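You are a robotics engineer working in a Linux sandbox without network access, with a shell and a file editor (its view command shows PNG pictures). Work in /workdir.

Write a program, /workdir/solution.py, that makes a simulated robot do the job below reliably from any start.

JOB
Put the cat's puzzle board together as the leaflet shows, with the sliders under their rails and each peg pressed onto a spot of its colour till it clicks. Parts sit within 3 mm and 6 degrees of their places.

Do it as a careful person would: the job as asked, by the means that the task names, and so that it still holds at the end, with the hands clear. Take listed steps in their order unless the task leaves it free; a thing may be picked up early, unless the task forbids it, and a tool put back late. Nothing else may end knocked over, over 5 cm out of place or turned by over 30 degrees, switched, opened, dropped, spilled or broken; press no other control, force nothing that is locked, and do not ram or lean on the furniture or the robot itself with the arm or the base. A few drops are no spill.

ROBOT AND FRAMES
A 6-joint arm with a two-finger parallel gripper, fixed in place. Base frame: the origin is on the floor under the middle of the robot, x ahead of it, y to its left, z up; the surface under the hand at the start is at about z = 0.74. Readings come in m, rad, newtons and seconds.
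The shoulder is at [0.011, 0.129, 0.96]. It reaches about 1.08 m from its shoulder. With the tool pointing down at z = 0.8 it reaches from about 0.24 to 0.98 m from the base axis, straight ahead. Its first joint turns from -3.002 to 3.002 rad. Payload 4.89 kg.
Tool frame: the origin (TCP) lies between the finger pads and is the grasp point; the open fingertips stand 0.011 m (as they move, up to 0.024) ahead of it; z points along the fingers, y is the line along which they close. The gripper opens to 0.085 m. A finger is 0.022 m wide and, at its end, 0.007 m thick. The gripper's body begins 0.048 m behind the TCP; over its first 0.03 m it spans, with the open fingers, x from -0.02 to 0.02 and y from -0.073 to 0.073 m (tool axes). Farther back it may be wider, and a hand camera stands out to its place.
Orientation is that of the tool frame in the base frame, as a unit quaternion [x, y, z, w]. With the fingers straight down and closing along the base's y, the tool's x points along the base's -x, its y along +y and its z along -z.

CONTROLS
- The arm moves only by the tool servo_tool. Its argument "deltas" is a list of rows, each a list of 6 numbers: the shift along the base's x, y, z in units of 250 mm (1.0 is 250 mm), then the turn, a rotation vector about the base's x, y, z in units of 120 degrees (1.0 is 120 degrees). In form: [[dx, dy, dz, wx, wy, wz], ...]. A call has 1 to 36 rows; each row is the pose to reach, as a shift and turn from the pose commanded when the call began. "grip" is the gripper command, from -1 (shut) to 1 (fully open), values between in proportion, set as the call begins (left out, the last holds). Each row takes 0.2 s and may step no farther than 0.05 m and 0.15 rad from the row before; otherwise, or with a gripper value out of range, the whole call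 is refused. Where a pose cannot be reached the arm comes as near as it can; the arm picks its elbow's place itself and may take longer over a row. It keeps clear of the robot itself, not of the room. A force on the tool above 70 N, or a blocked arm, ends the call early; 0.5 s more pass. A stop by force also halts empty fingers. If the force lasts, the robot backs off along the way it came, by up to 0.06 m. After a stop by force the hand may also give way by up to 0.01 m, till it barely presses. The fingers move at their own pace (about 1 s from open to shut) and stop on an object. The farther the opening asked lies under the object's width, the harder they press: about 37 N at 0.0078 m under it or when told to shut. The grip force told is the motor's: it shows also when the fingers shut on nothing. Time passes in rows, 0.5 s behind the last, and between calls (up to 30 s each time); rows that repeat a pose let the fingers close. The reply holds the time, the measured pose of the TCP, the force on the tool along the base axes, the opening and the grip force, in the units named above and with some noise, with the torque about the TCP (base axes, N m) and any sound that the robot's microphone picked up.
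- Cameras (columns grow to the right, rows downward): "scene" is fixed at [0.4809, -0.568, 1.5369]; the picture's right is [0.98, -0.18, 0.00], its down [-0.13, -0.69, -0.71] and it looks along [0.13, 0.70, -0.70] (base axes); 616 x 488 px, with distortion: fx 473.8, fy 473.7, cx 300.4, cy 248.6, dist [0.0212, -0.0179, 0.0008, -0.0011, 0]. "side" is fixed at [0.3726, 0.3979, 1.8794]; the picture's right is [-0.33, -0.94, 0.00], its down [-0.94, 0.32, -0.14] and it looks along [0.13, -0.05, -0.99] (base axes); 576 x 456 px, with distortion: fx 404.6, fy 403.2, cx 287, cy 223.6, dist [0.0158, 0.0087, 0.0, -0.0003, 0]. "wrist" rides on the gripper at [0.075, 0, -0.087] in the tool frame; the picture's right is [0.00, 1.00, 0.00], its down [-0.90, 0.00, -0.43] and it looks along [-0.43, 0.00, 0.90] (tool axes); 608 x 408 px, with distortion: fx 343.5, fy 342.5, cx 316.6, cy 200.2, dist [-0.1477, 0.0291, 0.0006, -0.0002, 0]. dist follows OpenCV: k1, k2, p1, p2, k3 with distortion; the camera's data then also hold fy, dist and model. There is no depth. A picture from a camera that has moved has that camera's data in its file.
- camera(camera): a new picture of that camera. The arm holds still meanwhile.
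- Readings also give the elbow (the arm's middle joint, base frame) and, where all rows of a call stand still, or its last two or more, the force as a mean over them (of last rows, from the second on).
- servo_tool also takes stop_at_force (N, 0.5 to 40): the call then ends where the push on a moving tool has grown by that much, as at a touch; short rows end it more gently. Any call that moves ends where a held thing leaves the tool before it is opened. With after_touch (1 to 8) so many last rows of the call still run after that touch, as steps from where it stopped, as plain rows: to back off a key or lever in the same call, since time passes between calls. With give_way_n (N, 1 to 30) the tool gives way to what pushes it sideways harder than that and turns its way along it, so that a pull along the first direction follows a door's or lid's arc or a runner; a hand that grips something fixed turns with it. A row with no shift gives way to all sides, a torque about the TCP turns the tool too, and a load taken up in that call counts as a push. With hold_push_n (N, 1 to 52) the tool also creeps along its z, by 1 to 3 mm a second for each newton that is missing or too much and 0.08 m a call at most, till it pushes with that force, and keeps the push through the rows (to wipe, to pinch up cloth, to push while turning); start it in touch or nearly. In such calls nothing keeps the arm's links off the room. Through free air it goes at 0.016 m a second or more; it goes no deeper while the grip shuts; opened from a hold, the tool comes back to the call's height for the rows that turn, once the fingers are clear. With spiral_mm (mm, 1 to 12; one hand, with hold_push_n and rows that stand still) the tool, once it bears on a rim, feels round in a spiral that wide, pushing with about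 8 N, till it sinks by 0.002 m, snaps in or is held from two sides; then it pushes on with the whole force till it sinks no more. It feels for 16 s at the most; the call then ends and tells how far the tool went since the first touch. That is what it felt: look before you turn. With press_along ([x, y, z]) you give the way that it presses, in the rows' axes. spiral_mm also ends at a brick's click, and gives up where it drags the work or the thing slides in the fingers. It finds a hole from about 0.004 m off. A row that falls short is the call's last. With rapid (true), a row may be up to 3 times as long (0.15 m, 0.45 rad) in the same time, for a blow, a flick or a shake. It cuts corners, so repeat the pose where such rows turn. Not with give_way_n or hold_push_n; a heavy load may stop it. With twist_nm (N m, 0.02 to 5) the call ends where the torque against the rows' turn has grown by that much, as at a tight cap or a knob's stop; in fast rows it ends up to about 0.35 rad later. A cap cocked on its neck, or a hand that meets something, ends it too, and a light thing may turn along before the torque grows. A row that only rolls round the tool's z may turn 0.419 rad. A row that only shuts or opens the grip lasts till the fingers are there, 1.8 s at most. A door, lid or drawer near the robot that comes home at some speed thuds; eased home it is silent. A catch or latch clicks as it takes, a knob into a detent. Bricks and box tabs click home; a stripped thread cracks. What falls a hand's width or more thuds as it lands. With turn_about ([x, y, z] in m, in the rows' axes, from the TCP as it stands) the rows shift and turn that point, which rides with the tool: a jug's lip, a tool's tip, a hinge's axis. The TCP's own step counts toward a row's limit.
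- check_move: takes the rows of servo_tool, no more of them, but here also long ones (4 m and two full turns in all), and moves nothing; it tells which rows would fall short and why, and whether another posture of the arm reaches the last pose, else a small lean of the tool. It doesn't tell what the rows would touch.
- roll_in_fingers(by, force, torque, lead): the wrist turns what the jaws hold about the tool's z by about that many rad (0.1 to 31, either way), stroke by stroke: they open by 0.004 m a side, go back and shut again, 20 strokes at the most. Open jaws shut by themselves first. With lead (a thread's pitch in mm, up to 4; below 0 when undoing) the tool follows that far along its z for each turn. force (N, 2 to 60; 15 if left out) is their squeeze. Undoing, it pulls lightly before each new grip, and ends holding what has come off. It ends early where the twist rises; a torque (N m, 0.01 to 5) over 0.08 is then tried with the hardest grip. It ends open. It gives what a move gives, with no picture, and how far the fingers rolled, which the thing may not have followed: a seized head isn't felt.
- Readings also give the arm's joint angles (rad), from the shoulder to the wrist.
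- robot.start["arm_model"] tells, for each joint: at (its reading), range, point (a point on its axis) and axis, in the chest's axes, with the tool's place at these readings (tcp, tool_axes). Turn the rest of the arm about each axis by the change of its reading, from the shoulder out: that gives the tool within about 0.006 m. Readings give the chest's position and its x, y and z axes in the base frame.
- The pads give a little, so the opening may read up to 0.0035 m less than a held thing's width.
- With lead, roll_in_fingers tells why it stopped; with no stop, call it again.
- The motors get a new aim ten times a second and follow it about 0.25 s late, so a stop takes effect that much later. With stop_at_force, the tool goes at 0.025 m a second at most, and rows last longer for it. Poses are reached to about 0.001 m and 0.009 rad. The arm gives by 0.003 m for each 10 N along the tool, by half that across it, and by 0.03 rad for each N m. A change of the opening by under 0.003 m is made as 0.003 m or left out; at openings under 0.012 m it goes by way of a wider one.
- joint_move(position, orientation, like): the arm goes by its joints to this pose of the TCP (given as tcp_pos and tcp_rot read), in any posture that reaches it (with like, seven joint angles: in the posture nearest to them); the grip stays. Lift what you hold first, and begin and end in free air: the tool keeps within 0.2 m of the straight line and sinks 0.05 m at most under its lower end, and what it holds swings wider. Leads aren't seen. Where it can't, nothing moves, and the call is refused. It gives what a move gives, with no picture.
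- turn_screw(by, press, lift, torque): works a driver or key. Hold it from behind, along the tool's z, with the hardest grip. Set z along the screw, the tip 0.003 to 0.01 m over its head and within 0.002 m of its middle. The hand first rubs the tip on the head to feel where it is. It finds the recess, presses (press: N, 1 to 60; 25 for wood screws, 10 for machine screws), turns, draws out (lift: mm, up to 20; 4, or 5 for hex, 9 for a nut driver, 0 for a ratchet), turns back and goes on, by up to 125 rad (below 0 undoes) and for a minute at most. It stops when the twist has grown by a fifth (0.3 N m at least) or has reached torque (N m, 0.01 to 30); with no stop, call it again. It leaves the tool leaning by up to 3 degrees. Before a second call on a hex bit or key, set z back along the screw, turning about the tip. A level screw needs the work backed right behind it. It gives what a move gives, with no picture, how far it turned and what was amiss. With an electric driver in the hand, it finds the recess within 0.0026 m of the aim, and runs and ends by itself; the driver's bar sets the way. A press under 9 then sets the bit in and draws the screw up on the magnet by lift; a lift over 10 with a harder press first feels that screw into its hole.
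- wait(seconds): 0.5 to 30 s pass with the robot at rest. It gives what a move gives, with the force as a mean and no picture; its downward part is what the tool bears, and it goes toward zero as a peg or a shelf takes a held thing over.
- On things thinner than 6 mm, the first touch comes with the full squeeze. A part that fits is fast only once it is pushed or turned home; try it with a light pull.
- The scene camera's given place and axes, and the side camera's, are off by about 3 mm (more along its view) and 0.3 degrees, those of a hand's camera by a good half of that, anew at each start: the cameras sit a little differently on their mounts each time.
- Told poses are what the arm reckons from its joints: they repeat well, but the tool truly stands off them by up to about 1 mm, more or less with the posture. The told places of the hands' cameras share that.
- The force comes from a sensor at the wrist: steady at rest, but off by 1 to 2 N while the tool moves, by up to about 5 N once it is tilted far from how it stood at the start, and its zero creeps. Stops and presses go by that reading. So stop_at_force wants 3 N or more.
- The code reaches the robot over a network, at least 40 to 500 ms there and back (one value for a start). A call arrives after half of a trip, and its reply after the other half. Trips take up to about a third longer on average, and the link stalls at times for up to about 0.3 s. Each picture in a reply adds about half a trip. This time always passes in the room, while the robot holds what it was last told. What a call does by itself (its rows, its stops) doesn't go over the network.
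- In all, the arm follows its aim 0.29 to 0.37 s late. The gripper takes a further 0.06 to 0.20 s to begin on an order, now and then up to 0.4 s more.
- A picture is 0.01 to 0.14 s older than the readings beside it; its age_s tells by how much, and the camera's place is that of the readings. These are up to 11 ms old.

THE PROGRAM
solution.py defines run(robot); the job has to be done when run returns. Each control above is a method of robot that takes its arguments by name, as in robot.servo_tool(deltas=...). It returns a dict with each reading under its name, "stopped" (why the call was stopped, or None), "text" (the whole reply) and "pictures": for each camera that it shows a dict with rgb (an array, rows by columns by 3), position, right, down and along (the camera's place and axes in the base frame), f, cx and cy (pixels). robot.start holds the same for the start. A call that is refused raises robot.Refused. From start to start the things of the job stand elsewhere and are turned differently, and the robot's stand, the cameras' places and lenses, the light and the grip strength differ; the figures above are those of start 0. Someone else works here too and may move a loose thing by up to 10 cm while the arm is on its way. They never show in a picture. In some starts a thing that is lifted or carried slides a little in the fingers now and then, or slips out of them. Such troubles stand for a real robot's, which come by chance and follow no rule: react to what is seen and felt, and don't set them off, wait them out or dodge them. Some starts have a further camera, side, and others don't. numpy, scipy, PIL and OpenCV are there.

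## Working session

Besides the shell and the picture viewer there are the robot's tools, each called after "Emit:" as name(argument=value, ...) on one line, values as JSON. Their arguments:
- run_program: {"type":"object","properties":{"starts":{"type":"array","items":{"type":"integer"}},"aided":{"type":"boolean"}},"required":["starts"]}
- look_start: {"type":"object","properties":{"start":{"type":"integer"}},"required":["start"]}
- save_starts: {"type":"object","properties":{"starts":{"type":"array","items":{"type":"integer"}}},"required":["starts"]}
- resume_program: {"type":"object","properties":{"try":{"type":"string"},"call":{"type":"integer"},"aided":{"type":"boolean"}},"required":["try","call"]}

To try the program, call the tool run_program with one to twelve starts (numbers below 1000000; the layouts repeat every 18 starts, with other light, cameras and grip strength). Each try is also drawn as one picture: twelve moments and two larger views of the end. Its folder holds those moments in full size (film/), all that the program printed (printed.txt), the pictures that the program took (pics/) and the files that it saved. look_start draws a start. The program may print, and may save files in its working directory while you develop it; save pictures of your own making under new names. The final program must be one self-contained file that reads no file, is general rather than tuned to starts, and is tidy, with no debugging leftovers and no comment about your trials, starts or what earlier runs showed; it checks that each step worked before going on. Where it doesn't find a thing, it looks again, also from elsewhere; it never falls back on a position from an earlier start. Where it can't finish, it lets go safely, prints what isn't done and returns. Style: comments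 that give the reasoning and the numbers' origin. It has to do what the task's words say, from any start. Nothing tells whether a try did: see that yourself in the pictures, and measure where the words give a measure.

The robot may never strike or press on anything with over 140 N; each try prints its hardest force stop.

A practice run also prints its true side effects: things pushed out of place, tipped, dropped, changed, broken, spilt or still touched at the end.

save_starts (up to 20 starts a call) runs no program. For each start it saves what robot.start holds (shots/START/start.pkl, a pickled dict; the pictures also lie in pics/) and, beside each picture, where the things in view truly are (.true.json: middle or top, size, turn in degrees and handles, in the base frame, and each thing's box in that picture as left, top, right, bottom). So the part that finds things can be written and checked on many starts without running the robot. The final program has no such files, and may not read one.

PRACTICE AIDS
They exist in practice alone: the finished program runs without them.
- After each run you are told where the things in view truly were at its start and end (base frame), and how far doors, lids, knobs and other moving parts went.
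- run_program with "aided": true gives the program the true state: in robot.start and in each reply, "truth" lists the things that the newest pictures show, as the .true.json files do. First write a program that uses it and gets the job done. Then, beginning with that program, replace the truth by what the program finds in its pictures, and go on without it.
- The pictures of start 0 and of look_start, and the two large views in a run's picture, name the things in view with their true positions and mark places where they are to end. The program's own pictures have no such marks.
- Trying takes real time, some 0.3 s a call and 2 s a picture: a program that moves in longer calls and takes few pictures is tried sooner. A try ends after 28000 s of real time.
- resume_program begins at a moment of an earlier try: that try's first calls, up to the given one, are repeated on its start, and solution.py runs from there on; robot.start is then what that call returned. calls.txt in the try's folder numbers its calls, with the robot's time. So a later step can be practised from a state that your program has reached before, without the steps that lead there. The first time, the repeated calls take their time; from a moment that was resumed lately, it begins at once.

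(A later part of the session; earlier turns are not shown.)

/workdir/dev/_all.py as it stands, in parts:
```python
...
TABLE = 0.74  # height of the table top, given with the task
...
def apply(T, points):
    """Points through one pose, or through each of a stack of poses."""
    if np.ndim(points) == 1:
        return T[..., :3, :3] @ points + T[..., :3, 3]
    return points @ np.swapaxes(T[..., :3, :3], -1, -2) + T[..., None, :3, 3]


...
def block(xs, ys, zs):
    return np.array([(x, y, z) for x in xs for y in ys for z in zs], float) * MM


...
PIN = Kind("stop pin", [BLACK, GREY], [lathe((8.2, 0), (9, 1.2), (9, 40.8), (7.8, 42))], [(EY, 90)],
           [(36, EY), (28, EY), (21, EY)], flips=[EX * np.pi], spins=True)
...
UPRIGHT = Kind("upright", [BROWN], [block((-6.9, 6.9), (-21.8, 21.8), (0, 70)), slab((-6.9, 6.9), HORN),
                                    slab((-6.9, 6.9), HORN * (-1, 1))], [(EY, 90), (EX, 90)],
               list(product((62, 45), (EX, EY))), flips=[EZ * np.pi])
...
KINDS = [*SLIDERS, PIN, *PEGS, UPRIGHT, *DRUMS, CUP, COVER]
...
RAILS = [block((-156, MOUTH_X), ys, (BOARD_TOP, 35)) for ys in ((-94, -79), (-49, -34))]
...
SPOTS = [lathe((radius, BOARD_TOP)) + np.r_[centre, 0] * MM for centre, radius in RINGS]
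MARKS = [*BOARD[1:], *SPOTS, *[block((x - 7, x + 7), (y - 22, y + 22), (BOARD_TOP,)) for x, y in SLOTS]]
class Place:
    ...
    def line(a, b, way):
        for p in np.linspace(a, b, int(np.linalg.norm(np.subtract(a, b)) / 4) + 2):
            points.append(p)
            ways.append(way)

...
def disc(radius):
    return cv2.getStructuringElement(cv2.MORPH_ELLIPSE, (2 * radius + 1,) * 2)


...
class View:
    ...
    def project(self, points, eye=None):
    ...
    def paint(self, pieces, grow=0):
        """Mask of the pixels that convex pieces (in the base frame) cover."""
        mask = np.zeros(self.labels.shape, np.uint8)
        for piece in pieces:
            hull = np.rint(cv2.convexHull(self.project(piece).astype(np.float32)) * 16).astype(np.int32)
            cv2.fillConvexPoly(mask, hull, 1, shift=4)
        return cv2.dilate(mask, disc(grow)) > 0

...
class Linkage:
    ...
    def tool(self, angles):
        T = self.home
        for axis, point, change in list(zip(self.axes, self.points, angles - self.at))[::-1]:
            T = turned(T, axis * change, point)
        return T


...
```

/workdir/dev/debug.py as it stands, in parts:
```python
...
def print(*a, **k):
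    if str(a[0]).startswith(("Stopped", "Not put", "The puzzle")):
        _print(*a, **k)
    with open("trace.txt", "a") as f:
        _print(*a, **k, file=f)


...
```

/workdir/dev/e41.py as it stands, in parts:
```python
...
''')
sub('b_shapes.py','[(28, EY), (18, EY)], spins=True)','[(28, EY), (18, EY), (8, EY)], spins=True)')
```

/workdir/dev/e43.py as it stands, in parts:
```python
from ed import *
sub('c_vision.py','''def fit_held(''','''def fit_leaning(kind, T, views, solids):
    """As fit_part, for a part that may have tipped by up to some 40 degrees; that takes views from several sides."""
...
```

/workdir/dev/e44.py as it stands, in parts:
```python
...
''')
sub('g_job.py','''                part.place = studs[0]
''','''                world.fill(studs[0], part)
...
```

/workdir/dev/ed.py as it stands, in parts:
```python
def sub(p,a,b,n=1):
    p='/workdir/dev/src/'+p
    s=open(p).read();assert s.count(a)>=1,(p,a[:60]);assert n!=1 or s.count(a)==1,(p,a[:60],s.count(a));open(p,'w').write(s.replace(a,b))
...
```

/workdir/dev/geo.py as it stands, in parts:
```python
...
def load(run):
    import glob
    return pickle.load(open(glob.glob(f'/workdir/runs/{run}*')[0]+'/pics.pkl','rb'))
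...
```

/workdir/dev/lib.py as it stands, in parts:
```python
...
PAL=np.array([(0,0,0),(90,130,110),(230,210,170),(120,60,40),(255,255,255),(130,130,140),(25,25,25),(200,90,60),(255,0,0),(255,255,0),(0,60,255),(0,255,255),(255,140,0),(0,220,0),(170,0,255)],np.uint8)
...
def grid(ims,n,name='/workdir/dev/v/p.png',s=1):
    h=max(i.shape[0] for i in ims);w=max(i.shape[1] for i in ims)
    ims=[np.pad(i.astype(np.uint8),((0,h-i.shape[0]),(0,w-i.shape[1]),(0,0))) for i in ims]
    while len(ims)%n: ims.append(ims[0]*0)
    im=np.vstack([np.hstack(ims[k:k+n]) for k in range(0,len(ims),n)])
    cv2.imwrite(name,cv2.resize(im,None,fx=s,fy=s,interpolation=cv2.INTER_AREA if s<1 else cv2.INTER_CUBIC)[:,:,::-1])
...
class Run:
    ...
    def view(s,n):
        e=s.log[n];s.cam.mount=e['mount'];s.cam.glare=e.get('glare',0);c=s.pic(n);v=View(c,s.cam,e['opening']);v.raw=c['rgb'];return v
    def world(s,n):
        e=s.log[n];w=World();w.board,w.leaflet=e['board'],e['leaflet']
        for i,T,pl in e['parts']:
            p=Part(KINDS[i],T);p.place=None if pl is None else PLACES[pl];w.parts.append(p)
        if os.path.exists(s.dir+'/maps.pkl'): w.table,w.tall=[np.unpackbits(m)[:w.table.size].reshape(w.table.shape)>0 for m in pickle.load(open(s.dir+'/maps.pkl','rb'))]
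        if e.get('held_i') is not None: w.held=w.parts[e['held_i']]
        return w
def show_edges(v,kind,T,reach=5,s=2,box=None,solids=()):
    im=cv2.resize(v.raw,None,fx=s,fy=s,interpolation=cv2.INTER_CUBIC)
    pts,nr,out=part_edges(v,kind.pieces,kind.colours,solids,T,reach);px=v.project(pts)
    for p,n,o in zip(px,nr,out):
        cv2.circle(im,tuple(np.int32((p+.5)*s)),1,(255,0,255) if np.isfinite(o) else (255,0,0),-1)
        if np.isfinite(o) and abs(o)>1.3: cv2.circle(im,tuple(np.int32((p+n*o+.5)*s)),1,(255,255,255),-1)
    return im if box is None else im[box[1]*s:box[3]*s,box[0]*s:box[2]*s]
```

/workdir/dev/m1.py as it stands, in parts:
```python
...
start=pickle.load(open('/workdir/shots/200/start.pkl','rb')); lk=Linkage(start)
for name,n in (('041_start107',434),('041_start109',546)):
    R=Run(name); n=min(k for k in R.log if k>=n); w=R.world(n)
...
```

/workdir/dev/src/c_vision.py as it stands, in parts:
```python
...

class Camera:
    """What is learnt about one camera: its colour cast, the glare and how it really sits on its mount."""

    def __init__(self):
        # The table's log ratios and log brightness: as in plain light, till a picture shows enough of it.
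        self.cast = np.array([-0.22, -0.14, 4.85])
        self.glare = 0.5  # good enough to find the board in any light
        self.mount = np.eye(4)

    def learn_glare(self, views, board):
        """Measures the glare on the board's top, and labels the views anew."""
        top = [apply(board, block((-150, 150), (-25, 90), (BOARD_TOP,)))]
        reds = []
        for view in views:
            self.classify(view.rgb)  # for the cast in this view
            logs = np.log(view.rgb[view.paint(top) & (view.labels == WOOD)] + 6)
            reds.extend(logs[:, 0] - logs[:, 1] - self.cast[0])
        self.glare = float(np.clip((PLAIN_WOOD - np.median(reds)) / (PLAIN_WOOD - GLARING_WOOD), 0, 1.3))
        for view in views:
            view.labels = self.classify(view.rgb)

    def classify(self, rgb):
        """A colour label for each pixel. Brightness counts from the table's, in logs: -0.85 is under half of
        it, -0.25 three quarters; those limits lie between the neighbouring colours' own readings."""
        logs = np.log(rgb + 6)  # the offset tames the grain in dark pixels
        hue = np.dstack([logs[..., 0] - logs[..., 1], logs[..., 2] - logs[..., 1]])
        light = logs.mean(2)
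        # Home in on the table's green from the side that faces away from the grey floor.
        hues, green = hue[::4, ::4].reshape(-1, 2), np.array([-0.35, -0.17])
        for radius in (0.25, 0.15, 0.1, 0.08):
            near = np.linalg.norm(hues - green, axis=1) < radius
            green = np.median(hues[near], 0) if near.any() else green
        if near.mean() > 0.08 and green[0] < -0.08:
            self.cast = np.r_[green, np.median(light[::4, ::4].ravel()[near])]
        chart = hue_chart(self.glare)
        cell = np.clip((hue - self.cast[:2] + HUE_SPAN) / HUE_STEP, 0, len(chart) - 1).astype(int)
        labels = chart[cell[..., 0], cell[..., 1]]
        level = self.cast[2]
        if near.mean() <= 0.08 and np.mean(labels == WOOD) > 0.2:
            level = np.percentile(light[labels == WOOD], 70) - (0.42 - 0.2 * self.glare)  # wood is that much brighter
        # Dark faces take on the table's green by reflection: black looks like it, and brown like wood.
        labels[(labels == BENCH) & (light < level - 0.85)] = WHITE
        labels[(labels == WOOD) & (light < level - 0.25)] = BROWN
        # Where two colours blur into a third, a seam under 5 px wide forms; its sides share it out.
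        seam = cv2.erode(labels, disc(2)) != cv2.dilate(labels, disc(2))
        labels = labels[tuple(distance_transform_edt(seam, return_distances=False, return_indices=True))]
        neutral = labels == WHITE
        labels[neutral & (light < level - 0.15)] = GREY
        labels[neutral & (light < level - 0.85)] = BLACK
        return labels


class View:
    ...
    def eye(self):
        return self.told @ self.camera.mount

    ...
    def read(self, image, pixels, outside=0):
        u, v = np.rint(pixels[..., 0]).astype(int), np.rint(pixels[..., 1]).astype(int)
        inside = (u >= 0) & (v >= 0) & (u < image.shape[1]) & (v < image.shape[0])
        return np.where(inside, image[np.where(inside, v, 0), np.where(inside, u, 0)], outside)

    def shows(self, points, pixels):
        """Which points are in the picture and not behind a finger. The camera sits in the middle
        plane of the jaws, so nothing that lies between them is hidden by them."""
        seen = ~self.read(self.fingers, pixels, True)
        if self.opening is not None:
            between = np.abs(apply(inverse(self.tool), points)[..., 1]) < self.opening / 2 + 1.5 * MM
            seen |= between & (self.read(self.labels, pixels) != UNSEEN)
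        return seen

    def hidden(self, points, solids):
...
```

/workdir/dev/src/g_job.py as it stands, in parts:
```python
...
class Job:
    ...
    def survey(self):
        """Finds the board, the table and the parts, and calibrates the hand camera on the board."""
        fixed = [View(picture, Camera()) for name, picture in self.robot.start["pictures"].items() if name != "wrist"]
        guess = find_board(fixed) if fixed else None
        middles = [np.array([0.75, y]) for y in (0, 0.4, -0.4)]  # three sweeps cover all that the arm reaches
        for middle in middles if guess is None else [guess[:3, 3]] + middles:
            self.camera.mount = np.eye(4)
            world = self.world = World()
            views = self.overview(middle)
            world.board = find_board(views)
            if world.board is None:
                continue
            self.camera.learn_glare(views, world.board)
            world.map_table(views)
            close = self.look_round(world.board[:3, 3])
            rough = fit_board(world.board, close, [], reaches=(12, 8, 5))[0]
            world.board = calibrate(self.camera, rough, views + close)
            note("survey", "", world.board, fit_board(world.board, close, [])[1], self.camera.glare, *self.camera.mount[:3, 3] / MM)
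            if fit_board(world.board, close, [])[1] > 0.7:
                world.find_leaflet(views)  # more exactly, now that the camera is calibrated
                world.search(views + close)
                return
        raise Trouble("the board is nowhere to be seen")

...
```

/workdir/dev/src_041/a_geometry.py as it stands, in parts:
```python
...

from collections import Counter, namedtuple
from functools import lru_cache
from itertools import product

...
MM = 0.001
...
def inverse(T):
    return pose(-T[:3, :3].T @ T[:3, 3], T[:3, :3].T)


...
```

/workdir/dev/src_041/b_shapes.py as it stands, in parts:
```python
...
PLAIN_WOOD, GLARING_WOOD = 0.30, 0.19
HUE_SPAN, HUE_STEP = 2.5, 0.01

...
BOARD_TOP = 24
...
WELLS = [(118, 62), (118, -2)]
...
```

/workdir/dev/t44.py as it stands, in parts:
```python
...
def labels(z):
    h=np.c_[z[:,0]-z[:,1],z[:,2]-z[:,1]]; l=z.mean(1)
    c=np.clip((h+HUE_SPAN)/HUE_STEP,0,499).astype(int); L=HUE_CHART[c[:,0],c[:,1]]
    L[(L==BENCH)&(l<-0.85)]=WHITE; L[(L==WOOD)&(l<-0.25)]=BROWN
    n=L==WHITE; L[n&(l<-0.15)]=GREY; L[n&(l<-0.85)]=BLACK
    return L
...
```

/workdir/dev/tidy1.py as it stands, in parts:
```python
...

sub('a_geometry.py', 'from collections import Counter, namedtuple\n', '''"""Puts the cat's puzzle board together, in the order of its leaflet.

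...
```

```bash
cd /workdir/dev; cat > d2.py <<'E'
from lib import *
B=pickle.load(open('bench.pkl','rb'))
ims=[]
for i in map(int,sys.argv[1].split(',')):
    b=B[i]; R=Run(b['run']); a=[];c2=[]
    for n in b['ns']:
        v=R.view(n); c=v.project(np.array(b['truth']['centre'])).astype(int)
        c=np.clip(c,70,(608-70,408-70))
        sl=np.s_[c[1]-70:c[1]+70,c[0]-70:c[0]+70]
        a.append(v.raw[sl]); c2.append(PAL[v.labels][sl])
    ims+=a+c2
    print(b['truth'])
grid(ims,6,s=1.7)
E
python d2.py 57,64
```

```text
{'name': 'notched upright', 'centre': [0.813, -0.029, 0.771], 'size': [0.014, 0.044, 0.085], 'yaw': 99.0, 'tilt': 90, 'foot_top_z': [0.764, 0.778]}
{'name': 'notched upright', 'centre': [0.891, 0.104, 0.803], 'size': [0.014, 0.044, 0.085], 'yaw': -93.0, 'tilt': 33, 'foot_top_z': [0.763, 0.842]}
```

View /workdir/dev/v/p.png

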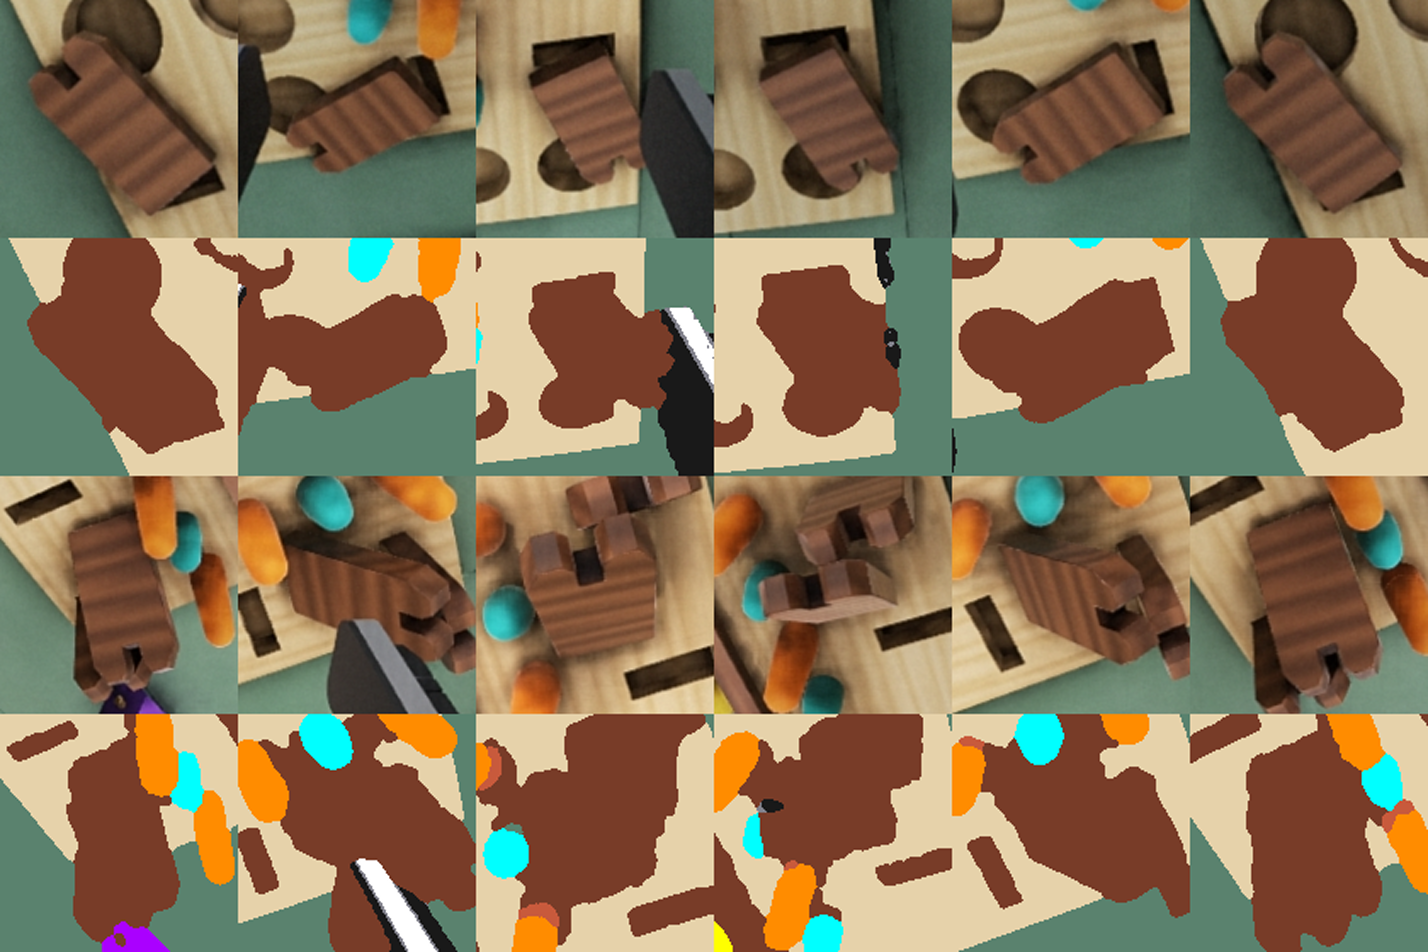

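```bash
cd /workdir/dev; cat > d3.py <<'E'
from lib import *
import matplotlib; matplotlib.use('Agg'); import matplotlib.pyplot as plt
E
python d3.py 2>&1 | tail -1
cat > d3.py <<'E'
from lib import *
rng=np.random.default_rng(0)
panels=[];store={}
for name in ['041_start100','041_start102','041_start103','041_start104','041_start105','041_start106','041_start108','041_start109','045_start110','045_start112','045_start117','045_start302']:
    R=Run(name); P={'up':[],'wood':[],'pin':[],'well':[]}
    ns=[n for n in sorted(R.log) if not R.log[n]['held'] and R.log[n]['board'] is not None and sum(pl is not None for _,_,pl in R.log[n]['parts']) in (11,12,13)]
    for n in ns[::max(1,len(ns)//10)]:
        v=R.view(n); w=R.world(n); logs=np.log(v.rgb+6); f=np.dstack([logs[...,0]-logs[...,1],logs[...,2]-logs[...,1],logs.mean(2)])-R.cam.cast
        er=lambda m,k=2:(cv2.erode(m.astype(np.uint8),disc(k))>0)&~v.fingers
        others=lambda ks:v.paint([q for p in w.parts if p.kind not in ks for q in p.pieces],grow=3)
        up=er(v.paint([q for p in w.parts if p.kind is UPRIGHT and p.place for q in [np.c_[x[:,:2],np.maximum(x[:,2],TABLE+0.024)] for x in p.pieces]]))&~others([UPRIGHT])
        pin=er(v.paint([q for p in w.parts if p.kind is PIN and p.place for q in [np.c_[x[:,:2],np.maximum(x[:,2],TABLE+0.036)] for x in p.pieces]]),1)&~others([PIN])
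        wood=er(v.paint([apply(w.board,block((-158,158),(-98,98),(24,)))]))&~others([])&~v.paint([apply(w.board,m) for m in MARKS],grow=2)
        well=er(v.paint([apply(w.board,m) for m in SPOTS[:2]]))&~others([])
        for k,m in (('up',up),('wood',wood),('pin',pin),('well',well)): P[k].append(f[m])
    P={k:np.vstack(x) for k,x in P.items()}; store[name]=(P,R.cam.glare)
    im=np.full((300,300,3),255,np.uint8)
    for k,col in (('wood',(0,170,0)),('well',(0,200,255)),('up',(255,0,0)),('pin',(0,0,255))):
        x=P[k]; x=x[x[:,2]<-0.15] if k=='wood' else x
        x=x[rng.permutation(len(x))[:1500]]
        for a,b,_ in x: cv2.circle(im,(int(a*300),int(90-b*300)),0,col,-1)
    for t in np.arange(0,1,.2): cv2.line(im,(int(t*300),0),(int(t*300),299),(200,200,200))
    for t in np.arange(-.6,.3,.2): cv2.line(im,(0,int(90-t*300)),(299,int(90-t*300)),(200,200,200))
    cv2.putText(im,f"{name[4:]} g{R.cam.glare:.1f}",(5,290),0,0.5,(0,0,0),1); panels.append(im)
pickle.dump(store,open('hues.pkl','wb'))
grid(panels,4,s=1.2)
E
python d3.py
```

```text
ModuleNotFoundError: No module named 'matplotlib'
```

View /workdir/dev/v/p.png

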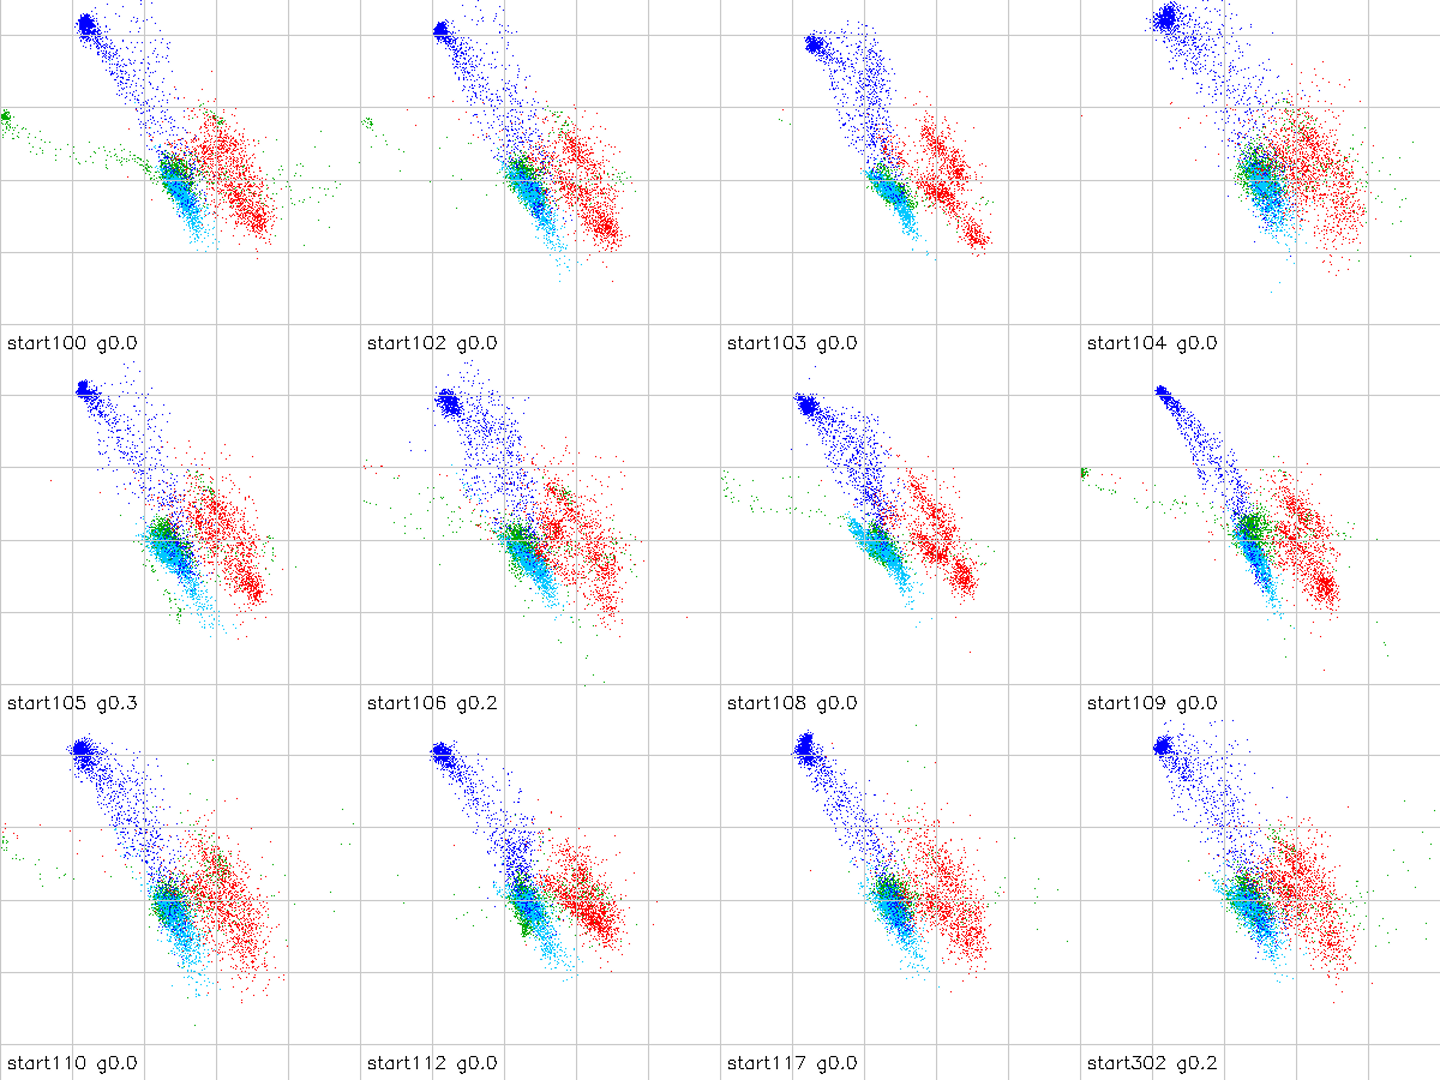

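```bash
cd /workdir/dev; cat > d4.py <<'E'
from lib import *
for d in sorted(glob.glob('/workdir/runs/0*')):
    if os.path.exists(d+'/log.pkl'):
        L=pickle.load(open(d+'/log.pkl','rb')); g=L[-1].get('glare')
        if g and g>0.35: print(d.split('/')[-1],round(g,2),len(glob.glob(d+'/pics/*.png')),end='; ')
print()
S=pickle.load(open('hues.pkl','rb'))
for name,(P,g) in S.items():
    f=lambda x:np.percentile(x[:,0]+0.45*x[:,1],[10,50,90])
    w=P['wood']; p=P['pin']; side=p[p[:,1]<0]
    print(name,'well',f(P['well']),'shade',f(w[w[:,2]<-0.2]),'up',f(P['up']),'| light pin side',np.percentile(side[:,2],[10,50,90]),'wood',np.percentile(w[:,2],[0.3,1,5]),'well',np.percentile(P['well'][:,2],[10,50]))
E
python d4.py; ls ../shots | head -3; ls ../shots | wc -l
```

```text
033_start116 0.96 0; 033_start208 0.92 0; 033_start214 0.8 0; 033_start244 0.78 0; 033_start256 0.62 0; 033_start287 0.76 0; 033_start723023 0.47 0; 037_start77777 0.43 105; 039_start116 0.96 12; 039_start287 0.77 32; 045_start116 0.96 167; 
041_start100 well [0.376 0.396 0.416] shade [0.007 0.404 0.549] up [0.491 0.561 0.61 ] | light pin side [-1.349 -0.974 -0.388] wood [-0.961 -0.601 -0.16 ] well [-0.853 -0.341]
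041_start102 well [0.34  0.365 0.39 ] shade [0.339 0.376 0.479] up [0.447 0.524 0.571] | light pin side [-1.488 -1.049 -0.348] wood [-0.68  -0.428 -0.139] well [-0.909 -0.359]
041_start103 well [0.347 0.371 0.391] shade [0.35  0.377 0.406] up [0.463 0.538 0.586] | light pin side [-1.692 -1.455 -0.333] wood [-0.512 -0.364 -0.102] well [-0.813 -0.268]
041_start104 well [0.387 0.413 0.444] shade [0.382 0.424 0.572] up [0.474 0.566 0.641] | light pin side [-1.571 -1.019 -0.487] wood [-0.721 -0.412 -0.097] well [-0.852 -0.241]
041_start105 well [0.335 0.37  0.397] shade [0.352 0.381 0.451] up [0.467 0.541 0.589] | light pin side [-1.561 -1.132 -0.486] wood [-0.698 -0.437 -0.094] well [-0.927 -0.352]
041_start106 well [0.327 0.357 0.381] shade [0.314 0.36  0.481] up [0.406 0.504 0.576] | light pin side [-1.574 -1.088 -0.31 ] wood [-0.762 -0.442 -0.13 ] well [-0.772 -0.386]
041_start108 well [0.306 0.35  0.375] shade [-0.01   0.351  0.38 ] up [0.451 0.522 0.559] | light pin side [-1.585 -1.314 -0.651] wood [-0.565 -0.364 -0.127] well [-0.776 -0.228]
041_start109 well [0.356 0.373 0.39 ] shade [0.317 0.396 0.466] up [0.464 0.529 0.577] | light pin side [-1.426 -0.868 -0.424] wood [-1.066 -0.829 -0.33 ] well [-0.879 -0.356]
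045_start110 well [0.345 0.372 0.403] shade [0.343 0.387 0.562] up [0.444 0.531 0.595] | light pin side [-1.402 -1.053 -0.367] wood [-0.747 -0.478 -0.193] well [-1.004 -0.498]
045_start112 well [0.346 0.373 0.4  ] shade [0.339 0.373 0.518] up [0.474 0.536 0.583] | light pin side [-1.504 -1.241 -0.586] wood [-0.604 -0.377 -0.088] well [-0.963 -0.393]
045_start117 well [0.349 0.378 0.407] shade [0.368 0.399 0.479] up [0.454 0.543 0.611] | light pin side [-1.347 -0.845 -0.357] wood [-0.794 -0.531 -0.171] well [-0.795 -0.222]
045_start302 well [0.342 0.375 0.406] shade [0.352 0.391 0.524] up [0.46  0.536 0.597] | light pin side [-1.475 -1.042 -0.52 ] wood [-0.696 -0.421 -0.096] well [-0.786 -0.239]
0
1
10
118
```

```bash
cd /workdir/dev; cat > d5.py <<'E'
from lib import *
for name in ['045_start116','039_start287','037_start77777','041_start104','041_start108']:
  try:
    R=Run(name); P={'rail':[],'well':[],'up':[],'railside':[]}
    ns=[n for n in sorted(R.log) if not R.log[n]['held'] and R.log[n]['board'] is not None and R.log[n]['parts']]
    for n in ns[::max(1,len(ns)//14)]:
        v=R.view(n); w=R.world(n); logs=np.log(v.rgb+6); f=np.dstack([logs[...,0]-logs[...,1],logs[...,2]-logs[...,1],logs.mean(2)])-R.cam.cast
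        er=lambda m,k=2:(cv2.erode(m.astype(np.uint8),disc(k))>0)&~v.fingers
        others=lambda ks:v.paint([q for p in w.parts if p.kind not in ks for q in p.pieces],grow=3)
        P['well'].append(f[er(v.paint([apply(w.board,m) for m in SPOTS[:2]]))&~others([])])
        P['rail'].append(f[er(v.paint([apply(w.board,m) for m in RAILS]))&~others([])])
        P['up'].append(f[er(v.paint([q for p in w.parts if p.kind is UPRIGHT for q in p.pieces]))&~others([UPRIGHT])])
    print(name,round(R.cam.glare,2))
    for k in ('well','rail','up'):
        x=np.vstack(P[k]); d=x[:,0]+0.45*x[:,1]; dark=x[:,2]<-0.25
        print('  ',k,np.percentile(d,[10,50,90]),'dark',round(dark.mean(),2),np.percentile(d[dark],[10,50,90]) if dark.any() else '', 'light',np.percentile(x[:,2],[10,50,90]))
  except Exception as e: print(name,e)
E
python d5.py
```

```text
045_start116 0.96
   well [0.174 0.224 0.29 ] dark 0.52 [0.228 0.265 0.304] light [-0.741 -0.262 -0.049]
   rail [0.32  0.357 0.389] dark 0.37 [0.33  0.371 0.403] light [-0.444 -0.222 -0.122]
   up [0.281 0.379 0.435] dark 0.96 [0.28  0.382 0.436] light [-1.287 -0.901 -0.502]
039_start287 0.77
   well [0.274 0.346 0.388] dark 0.68 [0.33  0.361 0.395] light [-0.967 -0.417 -0.038]
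   rail [0.38  0.437 0.484] dark 0.47 [0.371 0.456 0.513] light [-0.913 -0.237 -0.083]
   up [0.384 0.48  0.534] dark 0.93 [0.389 0.484 0.536] light [-1.262 -0.869 -0.35 ]
037_start77777 0.43
   well [0.274 0.327 0.363] dark 0.55 [0.321 0.346 0.369] light [-0.828 -0.292 -0.052]
   rail [0.382 0.469 0.496] dark 0.43 [0.376 0.481 0.505] light [-0.703 -0.229 -0.091]
   up [0.345 0.47  0.531] dark 0.86 [0.365 0.483 0.534] light [-1.248 -0.618 -0.196]
041_start104 0.0
   well [0.368 0.394 0.425] dark 0.51 [0.377 0.404 0.434] light [-0.724 -0.264  0.093]
   rail [0.49  0.572 0.604] dark 0.51 [0.448 0.569 0.605] light [-0.568 -0.255 -0.109]
   up [0.43  0.557 0.632] dark 0.9 [0.448 0.564 0.635] light [-1.41  -0.585 -0.251]
041_start108 0.0
   well [0.313 0.355 0.377] dark 0.49 [0.348 0.367 0.383] light [-0.783 -0.241  0.142]
   rail [0.324 0.519 0.559] dark 0.71 [0.409 0.524 0.563] light [-1.274 -0.435  0.15 ]
   up [0.347 0.518 0.555] dark 0.88 [0.43  0.525 0.557] light [-1.236 -0.765 -0.18 ]
```

```bash
cd /workdir/dev; cat > d6.py <<'E'
from lib import *
R=Run('045_start116'); ims=[]
for n in (400,466,499,617):
    n=min(R.log,key=lambda k:abs(k-n)); v=R.view(n); e=R.log[n]
    if e['held']:
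        K=KINDS[e['held'][0]]; T=v.tool@e['held'][1]
        ims.append(show_edges(v,K,T,s=2,box=(200,120,430,400)))
    else: ims.append(cv2.resize(v.raw[60:340,180:410],None,fx=2,fy=2))
grid(ims,4,s=0.8)
E
python d6.py
```

```text
(no output)
```

View /workdir/dev/v/p.png

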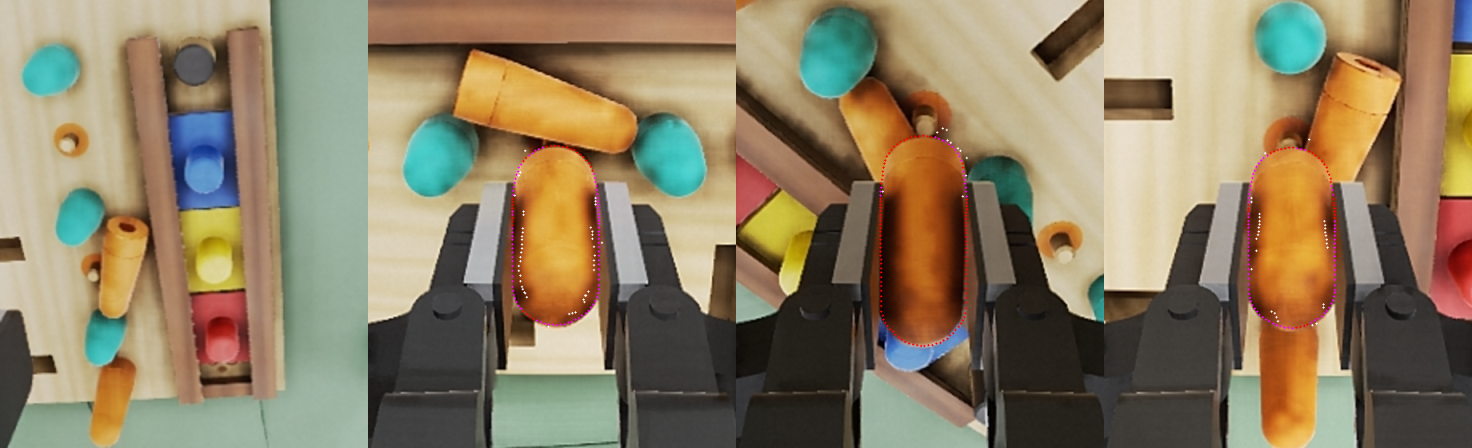

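```bash
cd /workdir/dev; cp -r src src_045; cat ed.py; cat > e50.py <<'E'
from ed import *
sub('a_geometry.py','from collections import Counter, namedtuple\n','from collections import Counter, namedtuple\nfrom copy import copy\n')
# ---- colours on the board
between('c_vision.py','        self.glare = 0.5  # good','    def classify(self, rgb):','''        self.glare = 0.5  # good enough to find the board in any light
        self.brown = 0.45  # the redness halfway between that of wood in shade and that of the brown parts
        self.mount = np.eye(4)

    def learn_light(self, views, board):
        """Measures the glare on the board's top and the redness of its wells and rails; labels the views anew."""
        regions = [[block((-150, 150), (-25, 90), (BOARD_TOP,))], SPOTS[:len(WELLS)], RAILS]
        top, wells, rails = hues = [], [], []
        for view in views:
            self.classify(view.rgb)  # for the cast in this view
            for found, pieces, colours in zip(hues, regions, (WOOD, (WOOD, BROWN), BROWN)):
                mask = view.paint([apply(board, piece) for piece in pieces]) & np.isin(view.labels, colours)
                found.extend(hue_and_light(view.rgb[mask])[0] - self.cast[:2])
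        self.glare = float(np.clip((PLAIN_WOOD - np.median(top, 0)[0]) / (PLAIN_WOOD - GLARING_WOOD), 0, 1.3))
        if wells and rails:
            self.brown = (np.median(wells, 0) + np.median(rails, 0)) @ REDNESS / 2
        for view in views:
            view.labels = self.classify(view.rgb)

''')
sub('c_vision.py','    def classify(self, rgb):','    def classify(self, rgb, on_board=False):')
sub('c_vision.py','''those limits lie between the neighbouring colours' own readings."""
        logs = np.log(rgb + 6)  # the offset tames the grain in dark pixels
        hue = np.dstack([logs[..., 0] - logs[..., 1], logs[..., 2] - logs[..., 1]])
        light = logs.mean(2)
''','''those limits lie between the neighbouring colours' own readings.
        on_board masks the pixels that are to be read as things lying on the board."""
        hue, light = hue_and_light(rgb)
''')
sub('c_vision.py','''        # Where two colours blur''','''        # On the board they take on its tint instead: brown is redder than any shadow, and black is darker.
        wooden = on_board & (labels == BROWN) & ((hue - self.cast[:2]) @ REDNESS < self.brown)
        labels[wooden] = np.where(light[wooden] < level - 0.85, WHITE, WOOD)
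        # Where two colours blur''')
sub('c_vision.py','''class Camera:''','''def hue_and_light(rgb):
    logs = np.log(rgb + 6)  # the offset tames the grain in dark pixels
    return logs[..., ::2] - logs[..., 1:2], logs.mean(-1)


class Camera:''')
sub('b_shapes.py','HUE_SPAN, HUE_STEP = 2.5, 0.01','REDNESS = np.array([1, 0.45])  # this sum of the two ratios stays the same as wood goes from light into shade\nHUE_SPAN, HUE_STEP = 2.5, 0.01')
sub('g_job.py','learn_glare','learn_light')
sub('c_vision.py','''        seen = ~self.read(self.fingers, pixels, True)
        if self.opening is not None:
            between = np.abs(apply(inverse(self.tool), points)[..., 1]) < self.opening / 2 + 1.5 * MM
            seen |= between & (self.read(self.labels, pixels) != UNSEEN)
        return seen
''','''        seen = ~self.read(self.fingers, pixels, True)
        if self.opening is not None:
            seen |= np.abs(apply(inverse(self.tool), points)[..., 1]) < self.opening / 2 + 1.5 * MM
        return seen & (self.read(self.labels, pixels) != UNSEEN)
''')
E
python e50.py; grep -n "MARKS\|SPOTS" src/*.py
```

```text
def sub(p,a,b,n=1):
    p='/workdir/dev/src/'+p
    s=open(p).read();assert s.count(a)>=1,(p,a[:60]);assert n!=1 or s.count(a)==1,(p,a[:60],s.count(a));open(p,'w').write(s.replace(a,b))
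def between(p,a,b,new):
    p='/workdir/dev/src/'+p
    s=open(p).read();i=s.index(a);j=s.index(b,i);open(p,'w').write(s[:i]+new+s[j:])
src/b_shapes.py:185:SPOTS = [lathe((radius, BOARD_TOP)) + np.r_[centre, 0] * MM for centre, radius in RINGS]
src/b_shapes.py:186:MARKS = [*BOARD[1:], *SPOTS, *[block((x - 7, x + 7), (y - 22, y + 22), (BOARD_TOP,)) for x, y in SLOTS]]
src/c_vision.py:26:        regions = [[block((-150, 150), (-25, 90), (BOARD_TOP,))], SPOTS[:len(WELLS)], RAILS]
src/d_world.py:367:        alike += scenery + [apply(self.board, piece) for piece in (MARKS if dull else SPOTS)]
```

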